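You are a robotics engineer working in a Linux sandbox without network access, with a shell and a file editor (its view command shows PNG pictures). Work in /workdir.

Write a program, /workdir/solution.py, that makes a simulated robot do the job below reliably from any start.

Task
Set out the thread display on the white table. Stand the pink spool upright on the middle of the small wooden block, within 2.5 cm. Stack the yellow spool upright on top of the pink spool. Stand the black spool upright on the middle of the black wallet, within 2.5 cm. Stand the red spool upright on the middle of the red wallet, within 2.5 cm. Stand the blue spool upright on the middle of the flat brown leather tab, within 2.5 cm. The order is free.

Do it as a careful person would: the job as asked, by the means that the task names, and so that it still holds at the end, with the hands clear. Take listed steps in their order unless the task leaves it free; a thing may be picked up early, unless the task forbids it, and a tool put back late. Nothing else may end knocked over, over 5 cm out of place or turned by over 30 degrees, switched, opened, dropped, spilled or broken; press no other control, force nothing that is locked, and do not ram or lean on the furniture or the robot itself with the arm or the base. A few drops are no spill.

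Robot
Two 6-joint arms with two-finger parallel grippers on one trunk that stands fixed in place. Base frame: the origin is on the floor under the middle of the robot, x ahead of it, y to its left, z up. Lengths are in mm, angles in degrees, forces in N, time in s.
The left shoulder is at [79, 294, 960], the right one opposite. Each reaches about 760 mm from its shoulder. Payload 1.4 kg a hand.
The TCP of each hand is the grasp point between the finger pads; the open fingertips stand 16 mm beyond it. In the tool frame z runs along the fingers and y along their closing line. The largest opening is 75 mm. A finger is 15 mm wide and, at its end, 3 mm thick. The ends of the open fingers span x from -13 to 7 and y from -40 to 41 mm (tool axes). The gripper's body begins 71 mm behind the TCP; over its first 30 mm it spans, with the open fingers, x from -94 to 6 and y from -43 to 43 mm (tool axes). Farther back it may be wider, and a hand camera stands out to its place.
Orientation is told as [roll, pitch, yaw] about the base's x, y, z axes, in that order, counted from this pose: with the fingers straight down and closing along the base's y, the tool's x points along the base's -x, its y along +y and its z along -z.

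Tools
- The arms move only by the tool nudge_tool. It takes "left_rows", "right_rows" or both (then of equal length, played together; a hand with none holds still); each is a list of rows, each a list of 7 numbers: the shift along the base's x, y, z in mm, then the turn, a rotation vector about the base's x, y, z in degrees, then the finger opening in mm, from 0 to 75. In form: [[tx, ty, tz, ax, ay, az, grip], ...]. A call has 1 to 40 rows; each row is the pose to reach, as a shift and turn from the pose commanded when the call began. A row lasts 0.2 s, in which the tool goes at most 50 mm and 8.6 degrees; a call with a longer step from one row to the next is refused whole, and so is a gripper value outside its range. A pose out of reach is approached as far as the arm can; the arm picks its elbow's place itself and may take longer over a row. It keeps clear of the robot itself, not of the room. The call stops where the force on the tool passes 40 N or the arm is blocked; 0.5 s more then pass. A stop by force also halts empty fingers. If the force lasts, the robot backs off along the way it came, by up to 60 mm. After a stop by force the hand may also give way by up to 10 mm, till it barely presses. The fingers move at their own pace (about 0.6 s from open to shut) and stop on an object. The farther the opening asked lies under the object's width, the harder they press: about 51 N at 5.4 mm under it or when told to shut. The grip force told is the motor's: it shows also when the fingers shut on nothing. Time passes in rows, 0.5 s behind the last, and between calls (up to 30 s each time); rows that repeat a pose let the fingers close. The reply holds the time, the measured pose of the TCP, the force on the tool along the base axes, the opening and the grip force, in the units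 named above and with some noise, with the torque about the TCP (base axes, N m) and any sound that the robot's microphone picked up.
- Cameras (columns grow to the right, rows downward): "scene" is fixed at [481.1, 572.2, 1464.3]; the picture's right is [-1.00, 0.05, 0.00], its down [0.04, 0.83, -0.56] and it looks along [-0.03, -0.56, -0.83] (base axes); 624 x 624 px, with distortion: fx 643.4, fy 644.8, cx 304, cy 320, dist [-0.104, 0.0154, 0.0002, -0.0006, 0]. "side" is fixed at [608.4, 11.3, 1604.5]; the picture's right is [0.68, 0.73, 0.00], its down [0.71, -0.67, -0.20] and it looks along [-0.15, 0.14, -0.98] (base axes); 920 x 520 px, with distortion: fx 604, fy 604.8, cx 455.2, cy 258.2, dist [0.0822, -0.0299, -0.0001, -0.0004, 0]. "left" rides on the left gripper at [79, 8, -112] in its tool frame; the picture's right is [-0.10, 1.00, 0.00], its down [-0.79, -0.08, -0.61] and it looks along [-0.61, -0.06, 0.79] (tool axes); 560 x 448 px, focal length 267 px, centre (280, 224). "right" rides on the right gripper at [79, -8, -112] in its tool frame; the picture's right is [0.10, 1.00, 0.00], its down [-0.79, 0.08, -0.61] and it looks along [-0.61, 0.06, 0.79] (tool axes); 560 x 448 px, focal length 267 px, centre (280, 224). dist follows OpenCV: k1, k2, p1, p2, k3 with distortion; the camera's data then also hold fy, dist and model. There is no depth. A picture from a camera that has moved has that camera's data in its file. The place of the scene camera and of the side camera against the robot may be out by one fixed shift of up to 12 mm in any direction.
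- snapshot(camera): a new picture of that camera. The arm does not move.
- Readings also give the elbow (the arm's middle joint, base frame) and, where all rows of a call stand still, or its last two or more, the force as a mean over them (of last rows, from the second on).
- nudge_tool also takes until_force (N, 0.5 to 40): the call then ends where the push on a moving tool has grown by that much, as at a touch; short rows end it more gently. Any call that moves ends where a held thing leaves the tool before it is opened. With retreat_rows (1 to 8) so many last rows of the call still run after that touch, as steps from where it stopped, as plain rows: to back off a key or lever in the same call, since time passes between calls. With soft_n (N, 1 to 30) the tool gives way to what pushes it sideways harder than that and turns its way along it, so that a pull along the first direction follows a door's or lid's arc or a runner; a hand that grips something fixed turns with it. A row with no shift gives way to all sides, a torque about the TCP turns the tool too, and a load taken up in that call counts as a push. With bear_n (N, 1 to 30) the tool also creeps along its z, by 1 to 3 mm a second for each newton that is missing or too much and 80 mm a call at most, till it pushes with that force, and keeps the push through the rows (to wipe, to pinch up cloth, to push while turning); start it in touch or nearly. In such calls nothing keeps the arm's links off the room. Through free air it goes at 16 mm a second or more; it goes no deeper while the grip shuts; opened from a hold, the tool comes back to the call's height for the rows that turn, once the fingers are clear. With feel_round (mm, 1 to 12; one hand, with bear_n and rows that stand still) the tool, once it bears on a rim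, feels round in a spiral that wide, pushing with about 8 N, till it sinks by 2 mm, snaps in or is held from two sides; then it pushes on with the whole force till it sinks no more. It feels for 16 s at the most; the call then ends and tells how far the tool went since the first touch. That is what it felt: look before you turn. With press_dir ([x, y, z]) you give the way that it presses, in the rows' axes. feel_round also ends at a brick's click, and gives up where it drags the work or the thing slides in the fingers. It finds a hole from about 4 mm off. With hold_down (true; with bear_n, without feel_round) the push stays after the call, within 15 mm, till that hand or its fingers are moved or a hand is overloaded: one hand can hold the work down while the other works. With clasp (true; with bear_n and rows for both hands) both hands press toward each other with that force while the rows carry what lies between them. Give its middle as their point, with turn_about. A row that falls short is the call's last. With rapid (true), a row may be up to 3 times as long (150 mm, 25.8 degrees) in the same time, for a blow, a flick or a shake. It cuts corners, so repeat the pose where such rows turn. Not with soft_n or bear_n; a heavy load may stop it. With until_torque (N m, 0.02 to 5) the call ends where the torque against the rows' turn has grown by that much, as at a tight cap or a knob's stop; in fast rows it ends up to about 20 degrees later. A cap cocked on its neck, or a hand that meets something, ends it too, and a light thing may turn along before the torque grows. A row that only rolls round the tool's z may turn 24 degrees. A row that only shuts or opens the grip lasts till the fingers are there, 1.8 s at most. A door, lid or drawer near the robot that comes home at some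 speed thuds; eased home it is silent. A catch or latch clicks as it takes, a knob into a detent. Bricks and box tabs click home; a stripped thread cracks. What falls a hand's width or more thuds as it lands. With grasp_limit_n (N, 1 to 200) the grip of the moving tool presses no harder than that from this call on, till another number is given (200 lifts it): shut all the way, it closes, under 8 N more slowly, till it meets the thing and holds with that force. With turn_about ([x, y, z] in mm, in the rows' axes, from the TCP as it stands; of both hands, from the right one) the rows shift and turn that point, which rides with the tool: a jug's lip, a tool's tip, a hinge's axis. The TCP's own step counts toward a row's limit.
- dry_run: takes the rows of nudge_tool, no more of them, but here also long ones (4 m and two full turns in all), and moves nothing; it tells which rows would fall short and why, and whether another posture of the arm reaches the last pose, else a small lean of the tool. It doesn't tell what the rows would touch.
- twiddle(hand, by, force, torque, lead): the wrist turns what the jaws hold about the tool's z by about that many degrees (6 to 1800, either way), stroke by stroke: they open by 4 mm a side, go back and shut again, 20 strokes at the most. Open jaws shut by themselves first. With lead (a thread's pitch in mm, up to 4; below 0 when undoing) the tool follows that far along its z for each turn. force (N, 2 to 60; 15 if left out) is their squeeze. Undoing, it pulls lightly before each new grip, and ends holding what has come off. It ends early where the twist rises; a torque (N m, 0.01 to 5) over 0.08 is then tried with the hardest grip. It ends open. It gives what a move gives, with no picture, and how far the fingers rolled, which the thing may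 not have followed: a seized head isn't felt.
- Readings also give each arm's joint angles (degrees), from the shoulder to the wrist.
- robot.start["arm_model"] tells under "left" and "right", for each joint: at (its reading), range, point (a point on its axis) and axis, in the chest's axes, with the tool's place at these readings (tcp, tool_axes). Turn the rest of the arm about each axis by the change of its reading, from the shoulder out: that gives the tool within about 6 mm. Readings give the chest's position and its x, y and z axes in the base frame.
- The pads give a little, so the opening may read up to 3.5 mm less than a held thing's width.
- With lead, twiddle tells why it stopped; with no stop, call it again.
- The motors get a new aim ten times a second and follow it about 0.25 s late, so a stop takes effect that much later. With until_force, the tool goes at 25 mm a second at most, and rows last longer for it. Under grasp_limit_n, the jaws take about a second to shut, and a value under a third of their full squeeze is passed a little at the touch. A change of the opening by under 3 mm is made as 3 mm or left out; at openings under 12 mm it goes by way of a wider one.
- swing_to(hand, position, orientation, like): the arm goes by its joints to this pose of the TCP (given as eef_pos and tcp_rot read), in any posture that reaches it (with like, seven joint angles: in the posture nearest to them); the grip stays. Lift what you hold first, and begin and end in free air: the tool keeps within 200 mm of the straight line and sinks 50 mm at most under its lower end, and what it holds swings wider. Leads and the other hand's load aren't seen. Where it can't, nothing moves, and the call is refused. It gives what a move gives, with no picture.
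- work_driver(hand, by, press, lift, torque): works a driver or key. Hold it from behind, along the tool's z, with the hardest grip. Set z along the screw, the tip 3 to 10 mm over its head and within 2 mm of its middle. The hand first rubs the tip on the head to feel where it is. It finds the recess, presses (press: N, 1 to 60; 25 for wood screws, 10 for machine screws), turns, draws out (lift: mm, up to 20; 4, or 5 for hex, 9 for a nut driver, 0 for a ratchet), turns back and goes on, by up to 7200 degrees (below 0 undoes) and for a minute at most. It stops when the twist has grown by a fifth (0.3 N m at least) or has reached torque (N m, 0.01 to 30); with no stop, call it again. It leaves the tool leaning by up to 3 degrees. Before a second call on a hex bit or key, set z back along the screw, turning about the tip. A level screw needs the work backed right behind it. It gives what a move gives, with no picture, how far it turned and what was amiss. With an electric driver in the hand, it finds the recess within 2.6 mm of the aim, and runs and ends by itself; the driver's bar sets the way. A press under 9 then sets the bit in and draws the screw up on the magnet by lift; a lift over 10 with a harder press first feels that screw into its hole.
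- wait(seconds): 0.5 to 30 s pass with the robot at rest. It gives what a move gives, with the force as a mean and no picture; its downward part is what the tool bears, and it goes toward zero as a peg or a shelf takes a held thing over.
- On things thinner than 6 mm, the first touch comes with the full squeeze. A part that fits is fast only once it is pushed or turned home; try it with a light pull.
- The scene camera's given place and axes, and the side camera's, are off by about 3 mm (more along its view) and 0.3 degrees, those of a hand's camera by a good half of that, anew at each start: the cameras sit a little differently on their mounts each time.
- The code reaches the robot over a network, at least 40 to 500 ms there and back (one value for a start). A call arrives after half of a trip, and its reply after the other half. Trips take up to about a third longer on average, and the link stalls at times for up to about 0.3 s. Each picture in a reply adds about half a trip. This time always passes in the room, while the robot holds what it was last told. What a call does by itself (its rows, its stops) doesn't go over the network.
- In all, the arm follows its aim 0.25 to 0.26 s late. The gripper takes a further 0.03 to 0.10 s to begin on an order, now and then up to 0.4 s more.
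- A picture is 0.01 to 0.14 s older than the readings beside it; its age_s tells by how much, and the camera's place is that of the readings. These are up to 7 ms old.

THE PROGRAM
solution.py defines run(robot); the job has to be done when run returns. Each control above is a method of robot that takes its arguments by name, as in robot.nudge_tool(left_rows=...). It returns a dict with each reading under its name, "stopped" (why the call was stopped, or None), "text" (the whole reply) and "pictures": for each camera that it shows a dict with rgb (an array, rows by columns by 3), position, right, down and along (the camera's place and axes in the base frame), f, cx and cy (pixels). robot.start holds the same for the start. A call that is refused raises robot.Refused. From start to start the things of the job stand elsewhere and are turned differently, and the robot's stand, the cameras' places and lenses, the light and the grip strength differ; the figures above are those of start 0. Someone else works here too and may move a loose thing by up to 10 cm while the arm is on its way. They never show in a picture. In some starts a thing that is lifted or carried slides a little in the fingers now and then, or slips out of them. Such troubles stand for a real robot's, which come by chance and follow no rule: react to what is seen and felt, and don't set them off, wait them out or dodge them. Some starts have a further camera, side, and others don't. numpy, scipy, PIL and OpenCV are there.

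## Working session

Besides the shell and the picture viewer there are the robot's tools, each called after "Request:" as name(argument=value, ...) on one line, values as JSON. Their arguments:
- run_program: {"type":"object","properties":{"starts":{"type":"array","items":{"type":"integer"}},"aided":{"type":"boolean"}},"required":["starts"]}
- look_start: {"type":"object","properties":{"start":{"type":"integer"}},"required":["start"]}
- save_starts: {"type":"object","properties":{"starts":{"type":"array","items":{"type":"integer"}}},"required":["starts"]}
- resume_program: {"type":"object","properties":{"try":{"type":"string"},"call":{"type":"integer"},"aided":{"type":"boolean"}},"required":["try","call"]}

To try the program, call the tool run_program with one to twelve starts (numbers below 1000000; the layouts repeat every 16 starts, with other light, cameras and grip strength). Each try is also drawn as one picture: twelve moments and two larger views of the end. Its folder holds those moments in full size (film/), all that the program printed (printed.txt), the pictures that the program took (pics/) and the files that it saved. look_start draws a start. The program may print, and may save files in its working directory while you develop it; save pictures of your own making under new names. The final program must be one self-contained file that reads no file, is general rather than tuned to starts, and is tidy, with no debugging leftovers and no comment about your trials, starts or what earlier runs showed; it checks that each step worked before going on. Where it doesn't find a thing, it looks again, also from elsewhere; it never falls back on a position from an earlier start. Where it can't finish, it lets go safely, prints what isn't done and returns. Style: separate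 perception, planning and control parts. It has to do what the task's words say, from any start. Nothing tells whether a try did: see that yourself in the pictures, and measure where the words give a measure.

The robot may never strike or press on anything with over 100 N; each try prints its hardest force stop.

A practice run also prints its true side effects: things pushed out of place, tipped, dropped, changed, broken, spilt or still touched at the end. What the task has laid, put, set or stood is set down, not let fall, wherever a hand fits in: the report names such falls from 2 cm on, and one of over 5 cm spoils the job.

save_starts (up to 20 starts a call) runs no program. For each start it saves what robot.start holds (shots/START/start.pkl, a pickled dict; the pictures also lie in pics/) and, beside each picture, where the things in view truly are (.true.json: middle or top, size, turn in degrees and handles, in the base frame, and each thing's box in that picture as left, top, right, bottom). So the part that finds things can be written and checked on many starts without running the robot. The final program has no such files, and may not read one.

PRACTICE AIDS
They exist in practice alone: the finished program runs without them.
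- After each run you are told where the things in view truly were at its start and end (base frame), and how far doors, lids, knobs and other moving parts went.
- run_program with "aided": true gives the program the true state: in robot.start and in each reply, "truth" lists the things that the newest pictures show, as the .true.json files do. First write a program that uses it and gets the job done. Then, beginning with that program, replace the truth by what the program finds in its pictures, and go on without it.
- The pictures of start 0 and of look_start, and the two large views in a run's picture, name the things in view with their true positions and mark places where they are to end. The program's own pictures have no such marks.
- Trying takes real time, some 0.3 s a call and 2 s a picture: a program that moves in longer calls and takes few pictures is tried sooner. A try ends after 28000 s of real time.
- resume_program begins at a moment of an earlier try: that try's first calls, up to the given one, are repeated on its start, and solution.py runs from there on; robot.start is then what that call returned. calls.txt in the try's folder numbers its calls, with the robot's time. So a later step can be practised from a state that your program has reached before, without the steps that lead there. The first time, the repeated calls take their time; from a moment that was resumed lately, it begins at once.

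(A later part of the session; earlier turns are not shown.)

```bash
cd /workdir/dev && tail -n +521 p2_perc.py && cat p3_plan.py
```

```text
    def _seeds(self, view, name):
        """Spots where the thing would rest if it were one of the best patches of its paint in the view."""
        shape, alike = SHAPES[name], np.zeros_like(view.hidden)
        for other, pose in self.poses().items():
            if other != name and SHAPES[other].paint == shape.paint:
                view.cover(alike, place_points(pose, SHAPES[other].hull))
        signs = view.layer(shape.paint) * (1 - cv2.dilate(alike, square(7)))
        spots = GRID.copy()
        if name in GOALS:
            signs += view.layer("white") * cv2.erode(alike, square(5))
            spots[..., 2] = self.level_at(GRID, name)
        middles = spots + shape.height / 2 * UP
        pixels = view.project(middles)
        plan = sample(signs * (1 - view.hidden), pixels) * (view.inside(pixels) & (view.depth(middles) > 50))
        width = shape.breadth / CELL
        patches = cv2.GaussianBlur(plan, (0, 0), width / 3) - 1.6 * cv2.GaussianBlur(plan, (0, 0), width)
        peaks = (patches > 0.05) & (patches == cv2.dilate(patches, square(int(width) | 1)))
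        return spots[peaks][np.argsort(-patches[peaks])[:7]]

    def _candidates(self, view, name, postures):
        """The poses at which the thing matches well anywhere in the work area of this view."""
        shape, freedom = SHAPES[name], np.diag([8, 8, 0, 0, 0, 10 * DEGREE])[:, [0, 1, 5]]
        for seed in self._seeds(view, name):
            poses = [pose for pose in make_pose(seed) @ postures if view.shows(name, pose)]
            if not poses:
                continue
            masks, middle = self.masks(view, name, poses[0]), middle_of(name, poses[0])
            radius = int(np.clip((20 + 0.3 * shape.breadth) * view.focal[0] / view.depth(middle), 8, 60))
            (shift, match), pose = max(((best_shift(view, name, pose, masks, radius), pose) for pose in poses),
                                       key=lambda trial: merit(*trial[0][1]))
            spot = view.at_height(view.project(middle) + shift, middle[2])
            if match.score > 0.3 and spot is not None:
                pose = make_pose(spot - middle) @ pose
                if view.shows(name, pose) and abs(self.level_at(spot[None], name)[0] - seed[2]) < 5:
                    yield fit_alone(view, name, pose, self.masks(view, name, pose), freedom, 6)[0]

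    def _support(self, name, pose, views):
        """The weight of evidence that the views give for a pose."""
        total = 0
        for view in views:
            if view.shows(name, pose):
                masks = self.masks(view, name, pose)
                shift, (score, seen) = best_shift(view, name, pose, masks, view.tolerance)
                if name in GOALS and score > 0.3:
                    shifted = make_pose(np.linalg.pinv(view.slopes(middle_of(name, pose))) @ shift) @ pose
                    score *= 0.55 + 0.45 * ramp(edge_agreement(view, name, shifted, masks), 0.25, 0.6)
                total += max(score - GOOD_MATCH, -0.25) * ramp(seen, 0.15, 0.7)
        return total

    def search(self, name, views):
        """Looks for a thing all over the views; gives whether it was found in a new place."""
        best, best_support = None, LEAST_SUPPORT
        known = self.pose(name) if name in self.anchors else None
        known_support = -1 if known is None else self._support(name, known, views)
        if known_support > LEAST_SUPPORT:
            best, best_support = known, known_support + LEAST_SUPPORT
        for postures in SHAPES[name].postures():
            if best_support < FIRM_SUPPORT:
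                for pose in [pose for view in views for pose in self._candidates(view, name, postures)]:
                    support = self._support(name, pose, views)
                    if support > best_support:
                        best, best_support = pose, support
        if best is None:
            self.forget(name)
        elif best is not known:
            self.put(name, best, 6)
        return best is not None and best is not known

    def survey(self, views):
        """Checks all things against the views and searches for those that are not where they were."""
        carried = [name for name, _ in self.held.values()]
        if not self.anchors:
            for name in SHAPES:
                self.search(name, [view for view in views if view.camera not in SIDES])
        for name in self.anchors:
            self.loosen(name, 3)
        for _ in range(3):
            for view in views:
                self.absorb(view)
            if not any([self.search(name, views) for name in SHAPES if name not in carried]):
                break
        self.clutter.update(views, self.poses())


def read_pose(reply, side):
    """The tool's pose in the base frame as the motors tell it."""
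    axes = Rotation.from_euler("xyz", reply[side + "_tcp_rot"], degrees=True).as_matrix()
    return make_pose(reply[side + "_eef_pos"], axes @ FINGERS_DOWN)


class Clutter:
    """A map of the table top: where it is bare, and where unknown things stand."""

    HEIGHT = 95.0

    def __init__(self):
        self.gaps = np.full(GRID.shape[:2], 1000, np.float32)
        self.front_edge = WORK_AREA[0, 0]

    def update(self, views, poses):
        bare, covered = np.zeros((2, *self.gaps.shape), int)
        for view in views:
            known = view.hidden.copy()
            for name, pose in poses.items():
                view.cover(known, place_points(pose, SHAPES[name].hull))
            pixels = view.project(GRID)
            seen = view.inside(pixels) & (view.depth(GRID) > 50) & (sample(known, pixels) == 0)
            table = sample(self._table_pixels(view), pixels) > 0
            bare += seen & table
            covered += seen & ~table
        for name, pose in poses.items():
            near = SHAPES[name].distance(place_points(np.linalg.inv(pose), GRID + UP))
            bare[near < 20] += 1
            bare[near < 0], covered[near < 0] = 2, 0
        surely_bare = opened((bare > 1) & (covered == 0), 5) > 0
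        self.front_edge = GRID[surely_bare, 0].min() if surely_bare.any() else self.front_edge
        blocked = opened((covered > 0) & (opened(bare > 0, 3) == 0) & (GRID[..., 0] > self.front_edge), 5)
        self.gaps = np.minimum(CELL * cv2.distanceTransform(1 - blocked, cv2.DIST_L2, 5), 1000)

    @staticmethod
    def _table_pixels(view):
        """Pale, smooth regions that reach the brightness of the white top somewhere."""
        _, saturation, value = cv2.split(cv2.cvtColor(cv2.GaussianBlur(view.rgb, (0, 0), 1.2), cv2.COLOR_RGB2HSV))
        slope = np.hypot(*np.gradient(np.log(value + 0.02)))
        smooth = ((saturation < 0.2) & (value > 0.4) & (slope < 0.03)).astype(np.uint8)
        count, labels = cv2.connectedComponents(smooth, connectivity=4)
        white = np.bincount(labels[value > 0.85], minlength=count) > 150
        white[0] = False
        return cv2.dilate(white[labels].astype(np.uint8), square(5))

    def distance(self, points):
        cells = np.round((points[..., :2] - WORK_AREA[0]) / CELL).astype(int)
        cells = np.clip(cells, 0, np.array(self.gaps.shape) - 1)
        return np.hypot(self.gaps[cells[..., 0], cells[..., 1]], np.maximum(points[..., 2] - self.HEIGHT, 0))


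# ==================================================================================================
# Planning
# ==================================================================================================

OPEN, HOLDING = 60.0, 30.0
POOR_PLAN, NO_PLAN = 6.0, 60.0

# The tool is to be at pose(name) @ turn @ inverse(in_hand).
Pick = namedtuple("Pick", "cost name side turn in_hand")
# The spool is to be at pose(base) @ on_base; the table is the base None.
Place = namedtuple("Place", "cost base on_base")


def tool_axes(pitch, yaw):
    return about(2, yaw) @ about(1, -pitch) @ FINGERS_DOWN


def lattice(box, spacing):
    """Points spread over the surface of a body given by its eight corners."""
    points = box.reshape(2, 2, 2, 3)
    for axis in range(3):
        first, last = np.take(points, [0], axis), np.take(points, [-1], axis)
        count = int(np.linalg.norm(last - first, axis=-1).max() / spacing) + 2
        shares = np.linspace(0, 1, count).reshape([-1 if k == axis else 1 for k in range(4)])
        points = first + shares * (last - first)
    surface = np.ones(points.shape[:3], bool)
    surface[1:-1, 1:-1, 1:-1] = False
    return points[surface]


def glide(start, end, pace):
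    """Poses along a straight line, easing in and out, at most pace mm or a fifth of it in degrees apart."""
    step = displacement(start, end)
    length = max(np.linalg.norm(step[:3]), 5 * np.linalg.norm(step[3:]) / DEGREE)
    count = int(1.5 * length / pace) + 1
    shares = np.arange(1, count + 1) / count
    return displaced(start, np.outer(shares ** 2 * (3 - 2 * shares), step))


def pressure(values, free_at, full_at):
    """A cost that grows from 0 to 1 between the two values."""
    return ramp(values, free_at, full_at) ** 2


class Planner:
    """Chooses moves, grasps and routes for the world as it is believed to be."""

    PITCHES = np.radians([14, 22, 30, 38, 45, 50, 54, 57, 60, 63])
    YAWS = np.radians(np.arange(-60, 61, 8))

    def __init__(self, world):
        self.world = world

    # ---- what is left to do

    def is_done(self, name):
        world, goal = self.world, GOALS[name]
        if name not in world.anchors or goal not in world.anchors or (goal in GOALS and not self.is_done(goal)):
            return False
        offset = world.pose(name)[:3, 3] - top_of(goal, world.pose(goal))
        return (tilt(world.pose(name)) < 8 * DEGREE and abs(offset[2]) < 6
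                and np.linalg.norm(offset[:2]) < (STACK_RADIUS if goal in GOALS else GOAL_RADIUS))

    def undone(self):
        return [name for name in GOALS if not self.is_done(name)]

    def _bears_another(self, name):
        top = top_of(name, self.world.pose(name))
        return any(other != name and np.linalg.norm(pose[:3, 3] - top) < 20
                   for other, pose in self.world.poses().items() if other in GOALS)

    def destination(self, name):
        """The thing that the spool can go onto now, or None if it has to wait on the table."""
        goal = GOALS[name]
        return goal if goal in self.world.anchors and (goal not in GOALS or self.is_done(goal)) else None

    def next_pick(self):
        """The first easy move to a goal, else the best one, else a move that makes room for them."""
        free = [name for name in self.undone() if name in self.world.anchors and not self._bears_another(name)]
        picks = []
        for name in free:
            if self.destination(name):
                picks.append(self.pick(name, self.destination(name)))
                if picks[-1].cost < POOR_PLAN:
                    return picks[-1]
        if not any(pick.cost < NO_PLAN for pick in picks):
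            picks = [self.pick(name, None) for name in free if self.destination(name)
                     or self.world.pose(name)[2, 3] > SHAPES[name].height / 2 or tilt(self.world.pose(name)) > 0.5]
        return min((pick for pick in picks if pick.cost < NO_PLAN), default=None)

    # ---- grasps and places

    def pick(self, name, base):
        """The best way to take a spool so that it can then be stood on the base."""
        pose, best = self.world.pose(name), Pick(np.inf, name, None, None, None)
        for side in SIDES:
            yaws = self.world.chains[side].bearing(pose[:3, 3]) + self.YAWS
            turns = np.linalg.inv(make_pose(axes=pose[:3, :3])) @ make_pose(axes=about(2, yaws))
            for pitch in self.PITCHES:
                height = np.interp(pitch / DEGREE, [40, 63], [38, 45])
                in_hand = np.linalg.inv(make_pose([-1.5, 0, height], tool_axes(pitch, 0)))
                costs = (self._cost(side, pose @ turns @ np.linalg.inv(in_hand), name)
                         + pressure(np.abs(self.YAWS), 0, 60 * DEGREE) + pressure(abs(pitch - 0.6), 0, 0.6))
                if costs.min() < min(best.cost, NO_PLAN):
                    cost = costs.min() + self.place(side, name, in_hand, base).cost
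                    if cost < best.cost:
                        best = Pick(cost, name, side, turns[costs.argmin()], in_hand)
        return best

    def place(self, side, name, in_hand, base):
        """The best way to stand a spool, held like that, on the base."""
        chain = self.world.chains[side]
        spots, costs = self._spots_on(base, chain) if base else self._free_spots(name)
        pointing = in_hand[2, :3]
        heading = np.arctan2(pointing[1], pointing[0])
        leans = np.radians([0, 5] if base and base not in GOALS else [0])
        yaws = chain.bearing(spots)[:, None, None] + self.YAWS[:, None]
        axes = about(2, yaws.ravel()).reshape(*yaws.shape, 3, 3) @ about(1, -leans) @ about(2, -heading)
        poses = make_pose(spots[:, None, None] + np.outer(Spool.radius * np.sin(leans), UP), axes).reshape(-1, 4, 4)
        costs = (costs[:, None, None] + pressure(np.abs(self.YAWS), 0, 60 * DEGREE)[:, None] + 30 * leans).ravel()
        costs = costs + self._cost(side, poses @ np.linalg.inv(in_hand), name, base)
        frame = self.world.pose(base) if base else np.eye(4)
        return Place(costs.min(), base, np.linalg.inv(frame) @ poses[costs.argmin()])

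    def _spots_on(self, base, chain):
        """The middle of the base's top, and spots a little nearer to the arm, with their costs."""
        top = top_of(base, self.world.pose(base))
        short = np.array([0.0] if base in GOALS or SHAPES[base].size.min() < 10 else [0, 5, 10, 15])
        return top - np.outer(short, about(2, chain.bearing(top))[:, 0]), (short / 6) ** 2

    def _free_spots(self, name):
        """Spots on the table with the most room round them, with their costs."""
        spots = GRID[::6, ::6].reshape(-1, 3)
        spots = spots[spots[:, 0] > self.world.clutter.front_edge + 45]
        room = np.minimum(self._room(spots + UP, [name]), self.world.clutter.distance(spots))
        middle = np.mean([pose[:2, 3] for pose in self.world.poses().values()], axis=0)
        costs = (30 * pressure(room, 60, 20) + pressure(spots[:, 0], 500, 700)
                 + np.linalg.norm(spots[:, :2] - middle, axis=1) / 150)
        best = np.argsort(costs)[:8]
        return spots[best], costs[best]

    # ---- reach and room

    def _hand_points(self, side, opening):
        return np.vstack([lattice(part, 17) for part in hand_parts(side, opening)])

    def _room(self, points, but):
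        """The distance of points from the known things, up to 60 mm."""
        room = np.full(points.shape[:-1], 60.0)
        for name, pose in self.world.poses().items():
            if name not in but:
                reach = np.linalg.norm(np.ptp(SHAPES[name].hull, axis=0)) / 2 + 60
                near = (np.abs(points - middle_of(name, pose)) < reach).all(-1)
                distance = SHAPES[name].distance(place_points(np.linalg.inv(pose), points[near]))
                room[near] = np.minimum(room[near], distance)
        return room

    def _room_to_other_hand(self, side, points):
        other = SIDES[side == "left"]
        centres = place_points(self.world.tool(other), np.array([[0, 0, -50], [20, 0, -130], [-70, 0, -170]]))
        return np.min([np.linalg.norm(points - centre, axis=-1) for centre in centres], axis=0) - 85

    def _cost(self, side, tools, name, base=None):
        """How hard each tool pose is to reach, and how near the open hand comes to things there."""
        world, chain = self.world, self.world.chains[side]
        joints, short = world.joints_for(side, tools)
        costs, reached = np.full(len(tools), np.inf), short < 0.5
        joints = joints[reached]
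        hand = place_points(tools[reached], self._hand_points(side, OPEN))
        links = world.links(side, joints)
        forearm = links[:, 2:] + np.linspace(0, 1, 8)[:, None] * (links[:, 1:2] - links[:, 2:])
        room = np.minimum(self._room(hand, [name]).min(-1), self._room(forearm, [name]).min(-1) - 35)
        slack = np.minimum(joints - chain.low, chain.high - joints).min(-1)
        costs[reached] = (4 * pressure(joints[:, 2], 45 * DEGREE, 20 * DEGREE) + 3 * pressure(slack, 8 * DEGREE, 0)
                          + 8 * pressure(room, 24, 4) + NO_PLAN * ramp(room, 5, 0)
                          + 4 * pressure(hand[..., 2].min(-1), 22, 4) + NO_PLAN * ramp(hand[..., 2].min(-1), 4, 0)
                          + 8 * pressure(world.clutter.distance(hand).min(-1), 20, 0)
                          + 20 * pressure(self._room_to_other_hand(side, hand[:, ::5]).min(-1), 40, -20))
        return costs

    # ---- routes

    def lookout(self, side, variant=0):
        """A pose out of the way from which the hand's camera sees the table; variants see it otherwise."""
        way = 1 if side == "left" else -1
        x, y, z, pitch, yaw = [(320, 240, 250, 22, -30), (400, 150, 300, 14, -5), (400, 330, 300, 20, -55)][variant % 3]
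        return make_pose([x, way * y, z], tool_axes(pitch * DEGREE, way * yaw * DEGREE))

    def route(self, side, end):
        """Waypoints to the end: straight up, across just high enough to clear everything, and down."""
        world = self.world
        start, points = world.tool(side), self._hand_points(side, world.openings[side])
        if side in world.held:
            name, in_hand = world.held[side]
            points = np.vstack([points, place_points(in_hand, SHAPES[name].hull)])
        for level in np.arange(60, 340, 10):
            ends = [raised(pose, max(0, level - pose[2, 3])) for pose in (start, end)]
            swept = place_points(np.concatenate([ends[0][None], glide(*ends, 15)]), points)
            if (swept[..., 2].min() > Spool.height + 12 and self._room(swept, []).min() > 22
                    and world.clutter.distance(swept).min() > 10):
                break
        return [*ends, end]
```

```bash
cd /workdir/dev && cat p4_ctrl.py dbg_tail.py replay.py pic.py t1.py data.py; ls -la /workdir /workdir/*/ | head -80
```

```text
# ==================================================================================================
# Control
# ==================================================================================================

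class Setback(Exception):
    """A step did not go as planned: the job backs off, looks afresh and goes on from there."""


class Hand:
    """Moves one hand to true poses, making up for the friction in its joints."""

    FRICTION = 0.85 * np.radians([0.28, 0.55, 0.33, 0.42, 0.38, 0.3])
    MOST_ROWS = 39

    def __init__(self, robot, world, side):
        self.robot, self.world, self.side = robot, world, side
        self.command, self.lead, self.opening = world.joints[side], np.zeros(6), 75.0

    def move(self, waypoints, pace):
        """Goes through the waypoints on straight lines, at up to pace mm a row."""
        path = [self.world.tool(self.side)]
        for waypoint in waypoints:
            if np.abs(displacement(path[-1], waypoint) * [1, 1, 1, 200, 200, 200]).max() > 0.05:
                path.extend(glide(path[-1], waypoint, pace))
        joints = [self.world.joints[self.side]]
        for pose in path[1:]:
            joints.append(self.world.joints_for(self.side, pose, joints[-1])[0])
        for first in range(1, len(joints), self.MOST_ROWS):
            self._play(joints[first:first + self.MOST_ROWS])

    def settle(self, pose, within):
        """Corrects till the readings put the tool at the pose."""
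        for _ in range(4):
            if self.miss(pose) < within:
                break
            self.move([pose], 15)

    def miss(self, pose):
        """How far the tool is off the pose, counting a degree as a millimetre."""
        step = displacement(self.world.tool(self.side), pose)
        return max(np.linalg.norm(step[:3]), np.linalg.norm(step[3:]) / DEGREE)

    def grip(self, opening):
        self.opening = opening
        self._send(np.zeros((2, 6)))

    def is_holding(self):
        return abs(self.world.openings[self.side] - (2 * Spool.radius - 2)) < 5

    def _play(self, path):
        previous = self.world.joints[self.side]
        offset, commands = self.command - previous - self.lead, [self.command]
        for joints in [*path, path[-1]]:
            self.lead = np.clip(self.lead + 6 * (joints - previous), -self.FRICTION, self.FRICTION)
            commands.append(joints + offset + self.lead)
            previous = joints
        poses = self.world.chains[self.side].forward(np.array(commands))[0]
        self.command = commands[-1]
        self._send(displacement(poses[0], poses[1:]))

    def _send(self, steps):
        rows = [[*step[:3].tolist(), *np.degrees(step[3:]).tolist(), self.opening] for step in steps]
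        try:
            reply = self.robot.nudge_tool(**{self.side + "_rows": rows})
            trouble = reply["stopped"]
        except self.robot.Refused as refusal:
            reply, trouble = self.robot.wait(seconds=0.5), refusal
        self.world.take_readings(reply)
        if trouble:
            self.command, self.lead = self.world.joints[self.side], np.zeros(6)
            raise Setback(f"the {self.side} hand was stopped: {trouble}")


class Job:
    """Moves the spools one by one, looking before and after each step."""

    MOST_MOVES = 24
    FAST, CAREFUL, SLOW = 36, 26, 10

    def __init__(self, robot):
        self.robot, self.world = robot, World(robot.start)
        self.planner = Planner(self.world)
        self.hands = {side: Hand(robot, self.world, side) for side in SIDES}

    def run(self):
        self.world.survey(self._views(self.robot.start["pictures"]))
        for _ in range(self.MOST_MOVES):
            try:
                if not self.world.held:
                    self.take_stock()
                    pick = self.planner.next_pick()
                    if pick is None:
                        break
                    self.take(pick)
                self.deliver(*self.world.held)
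            except Setback as setback:
                print(f"Setback: {setback}.")
                self.back_off()
        self.report()

    # ---- looking

    def _views(self, pictures):
        return [self.world.view(camera, pictures[camera])
                for camera in [*self.world.fixed_cameras, *SIDES] if camera in pictures]

    def _shoot(self, cameras):
        return self._views({camera: self.robot.snapshot(camera=camera)["pictures"][camera] for camera in cameras})

    def survey(self):
        views = self._shoot([*self.world.fixed_cameras, *SIDES])
        for view in views:
            if view.camera in self.world.held:
                self.world.see_load(view)
        self.world.survey(views)

    def take_stock(self):
        """Finds all things from the lookouts; goes to other lookouts while any is missing."""
        for variant in range(4):
            for side in SIDES:
                self.go(side, self.planner.lookout(side, variant), self.FAST)
            self.survey()
            if variant == 0 and len(self.world.anchors) == len(SHAPES):
                break

    def look(self, side, watched):
        """Takes a close look with the hand's camera; the watched thing has to be where it is expected."""
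        view, = self._shoot([side])
        if side in self.world.held and not self.world.see_load(view):
            raise Setback(f"the {self.world.held[side][0]} does not show in the hand")
        if watched:
            self.world.loosen(watched, 3)
        matches = self.world.absorb(view)
        if watched and matches[watched].score < GOOD_MATCH and matches[watched].seen > 0.15:
            raise Setback(f"the {watched} is not where it was")

    # ---- moving

    def go(self, side, pose, pace):
        if self.hands[side].miss(pose) > 20:
            self.hands[side].move(self.planner.route(side, pose), pace)

    def home_in(self, side, watched, aim, within):
        """Moves to aim(), which follows from the estimate, and looks, till the hand is seen to be there."""
        hand = self.hands[side]
        for _ in range(4):
            hand.move([aim()], self.SLOW)
            hand.settle(aim(), 0.7 * within)
            self.look(side, watched)
            if hand.miss(aim()) < within:
                return
        if hand.miss(aim()) > 3 * within:
            raise Setback(f"the {side} hand does not get to its aim")

    def take(self, pick):
        world, hand, name = self.world, self.hands[pick.side], pick.name
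        print(f"Taking the {name} with the {pick.side} hand.")

        def aim(height):
            return lambda: raised(world.pose(name) @ pick.turn @ np.linalg.inv(pick.in_hand), height)

        hand.opening = OPEN
        self.go(pick.side, aim(75)(), self.FAST)
        self.look(pick.side, name)
        self.home_in(pick.side, name, aim(48), 4)
        self.home_in(pick.side, name, aim(0), 2)
        in_hand = np.linalg.inv(world.tool(pick.side)) @ world.pose(name)
        hand.grip(2 * Spool.radius + 8)
        hand.grip(2 * Spool.radius - 12)
        if not hand.is_holding():
            raise Setback(f"the fingers did not close on the {name}")
        in_hand[1, 3] = 0
        world.held[pick.side] = name, in_hand
        world.forget(name)
        hand.move([raised(world.tool(pick.side), 12)], self.SLOW)
        self.look(pick.side, None)

    def deliver(self, side):
        """Stands the held spool on its goal or, where that cannot be reached, on a free spot."""
        world, hand = self.world, self.hands[side]
        name = world.held[side][0]
        place = self.planner.place(side, name, world.held[side][1], self.planner.destination(name))
        if place.cost >= NO_PLAN:
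            place = self.planner.place(side, name, world.held[side][1], None)
        print(f"Standing the {name} on the {place.base or 'table'}.")

        def target():
            return (world.pose(place.base) if place.base else np.eye(4)) @ place.on_base

        def aim(height):
            return lambda: raised(target() @ np.linalg.inv(world.held[side][1]), height)

        within = 1.5 if place.base in GOALS else 3
        self.go(side, aim(35)(), self.CAREFUL)
        self.look(side, place.base)
        self.home_in(side, place.base, aim(8), within)
        hand.move([aim(-1.5)()], 4)
        self.look(side, place.base)
        self.let_go(side)
        self.rise(side)
        self.look(side, name)

    def let_go(self, side):
        world = self.world
        name, in_hand = world.held.pop(side)
        foot = (world.tool(side) @ in_hand)[:3, 3]
        world.put(name, make_pose([*foot[:2], world.level_at(foot[None], name)[0]]), 3)
        self.hands[side].grip(2 * Spool.radius + 6)
        self.hands[side].grip(OPEN)

    def rise(self, side):
        self.hands[side].move([raised(self.world.tool(side), 55)], 1.5 * self.SLOW)

    def back_off(self):
        """Keeps hold of a spool that is still in the hand and looks round; frees an empty hand."""
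        for side, hand in self.hands.items():
            if side in self.world.held and not hand.is_holding():
                del self.world.held[side]
            if side not in self.world.held and hand.opening < OPEN:
                hand.grip(OPEN)
        for side in self.world.held:
            self.hands[side].move([raised(self.world.tool(side), 25)], self.SLOW)
            self.survey()

    def report(self):
        for name in self.planner.undone():
            print(f"Not done: the {name} does not stand on the {GOALS[name]}.")
        if not self.planner.undone():
            print("All five spools stand in their places.")


def run(robot):
    Job(robot).run()


# ---- development recorder
import pickle as _pk, time as _tm, traceback as _tb
np.set_printoptions(suppress=True, precision=1, linewidth=200)
class _Rec:
    def __init__(s, robot):
        s.r, s.start, s.Refused, s.log = robot, robot.start, robot.Refused, [('start', {}, robot.start)]
    def __getattr__(s, k):
        f = getattr(s.r, k)
        def g(**a):
            try: r = f(**a)
            except s.Refused as e:
                s.log.append((k, a, e)); raise
            s.log.append((k, a, r)); return r
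        return g
def _trace(job):
    w = job.world; absorb = w.absorb; see = w.see_load; log = job.robot.log
    def a(view):
        m = absorb(view)
        if view.camera in SIDES: print('   [%d] %s tcp %s' % (len(log) - 1, view.camera, w.tool(view.camera)[:3, 3]), ' '.join('%s:%d/%d' % (k[:3] + k.split()[1][0], 99 * x.score, 99 * x.seen) for k, x in m.items() if x.seen > 0.05))
        return m
    def s(view):
        before = w.held[view.camera][1]; ok = see(view); d = displacement(before, w.held[view.camera][1])
        print('      load', ok, d[:3], np.degrees(d[3:]), 'width', w.openings[view.camera]); return ok
    w.absorb, w.see_load = a, s
    for n in ('next_pick', 'place'):
        pass
    take = job.take
    def t(p):
        tool = w.pose(p.name) @ p.turn @ np.linalg.inv(p.in_hand); z = tool[:3, 2]
        print('PICK cost %.1f pitch %.0f yaw %.0f' % (p.cost, np.degrees(np.arccos(-z[2])), np.degrees(np.arctan2(z[1], z[0]))), 'table', w.mean[0].round(1), {k[:3] + k.split()[1][0]: v[:3, 3].round().tolist() for k, v in w.poses().items()})
        return take(p)
    job.take = t
    home = job.home_in
    def h(side, watched, aim, within):
        n = len(log); home(side, watched, aim, within); d = displacement(w.tool(side), aim())
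        print('      homed', len(log) - n, 'calls, miss', d[:3], np.degrees(d[3:]), 'elbow %.0f' % np.degrees(w.joints[side][2]))
    job.home_in = h
def run(robot):
    rec = _Rec(robot); t = _tm.process_time()
    try:
        job = Job(rec); _trace(job); job.run()
        print('END', {k[:3] + k.split()[1][0]: v[:3, 3].round().tolist() for k, v in job.world.poses().items()})
    except Exception:
        print(_tb.format_exc())
    print('cpu', _tm.process_time() - t, 'calls', len(rec.log))
    strip = lambda r: {**r, 'pictures': {c: {k: v for k, v in p.items() if k != 'rgb'} for c, p in r.get('pictures', {}).items()}} if isinstance(r, dict) else str(r)
    if type(robot).__name__ != 'Fake': _pk.dump([(k, a, strip(r)) for k, a, r in rec.log], open('log.pkl', 'wb'))
"""replay.py RUN [call numbers to draw...]  (uses the run's own solution.py unless NEW=1)"""
import sys,os,pickle,numpy as np,cv2
from mont import mont
run_dir='/workdir/runs/'+sys.argv[1]; want=[int(a) for a in sys.argv[2:]]
exec(open('/workdir/solution.py' if os.environ.get('NEW') else run_dir+'/solution.py').read())
log=pickle.load(open(run_dir+'/log.pkl','rb'))
import glob
files=iter([f for f in sorted(glob.glob(run_dir+'/pics/*.png'),key=lambda f:int(f.split('/')[-1].split('_')[0])) if '/000_' not in f])
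for k,(n,a,r) in enumerate(log):
    for c,p in (r.get('pictures',{}) if isinstance(r,dict) else {}).items():
        f=next(files) if k else run_dir+'/pics/000_%s.png'%c; assert f.endswith(c+'.png')
        p['rgb']=cv2.imread(f)[...,::-1].copy()
class Done(BaseException): pass
class Fake:
    replay=1
    class Refused(Exception): pass
    def __init__(s): s.start=log[0][2]; s.k=0
    def __getattr__(s,name):
        def f(**a):
            s.k+=1
            if s.k>=len(log) or (want and s.k>max(want)+3): raise Done
            assert log[s.k][0]==name,(s.k,name,log[s.k][0])
            return log[s.k][2]
        return f
robot=Fake(); ims={}
def draw(w,v,z=2):
    im=cv2.resize(np.clip(v.raw[...,::-1],0,255).astype(np.uint8),None,fx=z,fy=z,interpolation=cv2.INTER_CUBIC)
    cs,_=cv2.findContours(cv2.resize(v.hidden,None,fx=z,fy=z,interpolation=0),cv2.RETR_LIST,1);cv2.drawContours(im,cs,-1,(255,120,0),1)
    items=list(w.poses().items())+[(n,w.tool(s)@h) for s,(n,h) in w.held.items() if s==v.camera]
    for n,p in items:
        if not v.shows(n,p): continue
        mk=w.masks(v,n,p)
        if n not in w.anchors:
            keep=v.hidden;v.hidden=np.zeros_like(keep);w._hide_arm(v,v.camera);mk=Masks(v.hidden,mk.alike);v.hidden=keep
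        for q in v.outline(n,p)[1]:
            if np.abs(q).max()<3000: cv2.circle(im,tuple(np.round((q+.5)*z-.5).astype(int)),1,(0,255,0),-1)
        pts,nor,miss,_=find_edges(v,n,p,mk,5)
        for q in v.project(pts)+nor*miss[:,None]: cv2.circle(im,tuple(np.round((q+.5)*z-.5).astype(int)),1,(255,0,255),-1)
    return im
_ab=World.absorb
def ab(self,view):
    m=_ab(self,view)
    for k in range(max(0,robot.k-3),robot.k+1):
        if k in want and view.camera in log[k][2].get('pictures',{}) and np.array_equal(log[k][2]['pictures'][view.camera]['rgb'],view.raw): ims[k,view.camera]=draw(self,view)
    return m
World.absorb=ab
try: run(robot)
except Done: pass
if ims: mont(list(ims.values()),'/tmp/m.png',int(os.environ.get('W',960)),int(os.environ.get('C',2)),[str(k) for k in ims])
"""pic.py RUN call... : montage of raw pictures by call number"""
import sys,glob,cv2,os
from mont import mont
d='/workdir/runs/'+sys.argv[1]
fs=[f for f in sorted(glob.glob(d+'/pics/*.png'),key=lambda f:int(f.split('/')[-1].split('_')[0])) if '/000_' not in f]
calls=[int(l.split()[0]) for l in open(d+'/calls.txt') if 'snapshot' in l]
M=dict(zip(calls,fs));ks=[int(a) for a in sys.argv[2:]]
mont([cv2.imread(M[k]) for k in ks],'/tmp/m.png',int(os.environ.get('W',640)),int(os.environ.get('C',3)),ks)
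import sys,time,pickle,importlib,numpy as np,cv2
src=open('p1_base.py').read()+open('p2_perc.py').read()
exec(src)
import data
from mont import mont
NAME={'block':'wooden block','tab':'leather tab',**{c:c+' spool' for c in ['blue','yellow','pink','red','black']}}
np.set_printoptions(suppress=True,precision=1,linewidth=200)
ims=[]
drop=sys.argv[1].split(',') 
for i in map(int,sys.argv[2:]):
    st=data.start(i)
    for d in drop: st['pictures'].pop(d,None)
    t=time.time();w=World(st);views=[w.view(c,p) for c,p in sorted(st['pictures'].items(),key=lambda x:x[0] in SIDES)]
    w.survey(views);tr={NAME.get(k,k):v for k,v in data.truth(i).items()}
    e={k:(w.pose(k)[:2,3]-v['centre'][:2]) for k,v in tr.items() if k in w.anchors};m=np.median(list(e.values()),0)
    print(i,'%.1fs'%(time.time()-t),'table',w.mean[0].round(1),'shift',m,'worst',max((np.linalg.norm(v-m).round(1),k) for k,v in e.items()),'missing',[k for k in tr if k not in e],[k for k in e if tilt(w.pose(k))>.1])
    if 0: print('     ',' | '.join(k[:7]+' '+' '.join('%d/%d'%tuple(int(9.99*max(0,x)) for x in w.match(v,k,w.pose(k))) for v in views) for k in e))
    c=w.clutter;im=np.dstack([(GRID[...,0]>c.front_edge)*120,(c.gaps==0)*255,(c.gaps==0)*0]).astype(np.uint8)
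    for k,p in w.poses().items():
        fill_hull(tmp:=np.zeros(im.shape[:2],np.uint8),((place_points(p,SHAPES[k].hull)[:,:2]-WORK_AREA[0])/4)[:,::-1]);im[tmp>0]=(0,0,255)
    ims.append(im)
mont(ims,'/tmp/m.png',390,5)
import numpy as np, pickle, json, glob
def label(things):
    """true things -> dict by task name"""
    blk=[t for t in things if 'block' in t['name']][0]
    o=np.array(blk['centre'][:2])-[600,270]
    out={'block':blk}
    sp=[t for t in things if 'spool' in t['name']]
    from scipy.optimize import linear_sum_assignment as lsa
    def asg(L,names,pts):
        if not L: return
        C=np.array([[np.sum((np.array(t['centre'][:2])-o-p)**2) for p in pts] for t in L])
        for i,j in zip(*lsa(C)): out[names[j]]=L[i]
    asg(sp,['blue','yellow','pink','red','black'],np.array([(470,-20),(470,70),(470,170),(570,-15),(580,110)]))
    asg([t for t in things if 'wallet' in t['name']],['red wallet','black wallet'],np.array([(720,-20),(720,110)]))
    out['tab']=[t for t in things if 'tab' in t['name']][0]
    return out
def truth(i):
    T={}
    for j in (i,i%16):
        for f in glob.glob(f'/workdir/shots/{j}/pics/*.true.json'):
            for t in json.load(open(f))['things']:
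                if 'size' in t: T[(t['name'],tuple(t['centre']))]=t
    return label(list(T.values()))
def start(i): return pickle.load(open(f'/workdir/shots/{i}/start.pkl','rb'))
/workdir:
total 100
drwxr-xr-x  8 agent agent  4096 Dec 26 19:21 .
drwxr-xr-x 22 root  root   4096 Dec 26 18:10 ..
drwxr-xr-x  2 agent agent  4096 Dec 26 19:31 __pycache__
drwxr-xr-x  2 agent agent  4096 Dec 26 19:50 dev
drwxr-xr-x  2 agent agent  4096 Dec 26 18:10 pics
drwxr-xr-x 13 agent agent  4096 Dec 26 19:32 runs
drwxr-xr-x 22 agent agent  4096 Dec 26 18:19 shots
-rw-r--r--  1 agent agent 67848 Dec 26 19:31 solution.py
drwxr-xr-x  3 agent agent  4096 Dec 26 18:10 start0

/workdir/__pycache__/:
total 144
drwxr-xr-x 2 agent agent   4096 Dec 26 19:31 .
drwxr-xr-x 8 agent agent   4096 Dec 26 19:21 ..
-rw-r--r-- 1 agent agent 138074 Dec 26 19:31 solution.cpython-313.pyc

/workdir/dev/:
total 264
drwxr-xr-x 2 agent agent  4096 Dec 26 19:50 .
drwxr-xr-x 8 agent agent  4096 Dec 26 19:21 ..
-rw-r--r-- 1 agent agent  1097 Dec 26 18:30 an1.py
-rw-r--r-- 1 agent agent  1941 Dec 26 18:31 an2.py
-rw-r--r-- 1 agent agent   873 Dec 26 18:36 an3.py
-rwxr-xr-x 1 agent agent   258 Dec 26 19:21 build.sh
-rw-r--r-- 1 agent agent 65281 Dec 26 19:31 clean.py
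-rw-r--r-- 1 agent agent  1676 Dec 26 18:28 col.py
-rw-r--r-- 1 agent agent  1175 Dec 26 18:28 data.py
-rw-r--r-- 1 agent agent  2566 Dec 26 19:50 dbg_tail.py
-rw-r--r-- 1 agent agent  2707 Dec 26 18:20 kin.py
-rw-r--r-- 1 agent agent   784 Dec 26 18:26 mont.py
-rw-r--r-- 1 agent agent 10824 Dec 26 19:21 p1_base.py
-rw-r--r-- 1 agent agent 33190 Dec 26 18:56 p2_old.py
-rw-r--r-- 1 agent agent 34104 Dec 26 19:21 p2_perc.py
-rw-r--r-- 1 agent agent 10725 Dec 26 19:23 p3_plan.py
-rw-r--r-- 1 agent agent  9628 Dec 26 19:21 p4_ctrl.py
-rw-r--r-- 1 agent agent   502 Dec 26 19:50 pic.py
-rw-r--r-- 1 agent agent  9740 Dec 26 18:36 proto.py
-rw-r--r-- 1 agent agent  2566 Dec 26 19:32 replay.py
-rw-r--r-- 1 agent agent  1468 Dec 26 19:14 t1.py
-rw-r--r-- 1 agent agent   801 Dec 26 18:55 t2.py
-rw-r--r-- 1 agent agent  1466 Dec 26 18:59 t3.py
-rw-r--r-- 1 agent agent  1460 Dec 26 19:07 t4.py
-rw-r--r-- 1 agent agent  1540 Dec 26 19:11 t5.py
-rw-r--r-- 1 agent agent  1269 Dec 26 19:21 t6.py
-rw-r--r-- 1 agent agent  1938 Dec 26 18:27 truecam.py

/workdir/pics/:
total 8
drwxr-xr-x 2 agent agent 4096 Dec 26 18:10 .
drwxr-xr-x 8 agent agent 4096 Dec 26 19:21 ..

/workdir/runs/:
total 52
drwxr-xr-x 13 agent agent 4096 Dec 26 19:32 .
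drwxr-xr-x  8 agent agent 4096 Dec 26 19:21 ..
drwxr-xr-x  4 agent agent 4096 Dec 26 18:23 002_start0
drwxr-xr-x  4 agent agent 4096 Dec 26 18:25 003_start0
drwxr-xr-x  4 agent agent 4096 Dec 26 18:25 003_start5
drwxr-xr-x  4 agent agent 4096 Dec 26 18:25 003_start9
drwxr-xr-x  4 agent agent 4096 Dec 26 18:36 004_start3
drwxr-xr-x  4 agent agent 4096 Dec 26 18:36 004_start9
drwxr-xr-x  4 agent agent 4096 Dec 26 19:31 005_start1
drwxr-xr-x  4 agent agent 4096 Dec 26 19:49 006_start0
drwxr-xr-x  4 agent agent 4096 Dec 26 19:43 006_start1
drwxr-xr-x  4 agent agent 4096 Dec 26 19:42 006_start13
drwxr-xr-x  4 agent agent 4096 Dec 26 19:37 006_start2

/workdir/shots/:
total 88
drwxr-xr-x 22 agent agent 4096 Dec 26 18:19 .
drwxr-xr-x  8 agent agent 4096 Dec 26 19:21 ..
drwxr-xr-x  3 agent agent 4096 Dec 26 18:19 0
drwxr-xr-x  3 agent agent 4096 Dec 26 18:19 1
drwxr-xr-x  3 agent agent 4096 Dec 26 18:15 10
drwxr-xr-x  3 agent agent 4096 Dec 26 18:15 11
drwxr-xr-x  3 agent agent 4096 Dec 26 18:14 12
drwxr-xr-x  3 agent agent 4096 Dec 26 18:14 13
drwxr-xr-x  3 agent agent 4096 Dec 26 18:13 14
```

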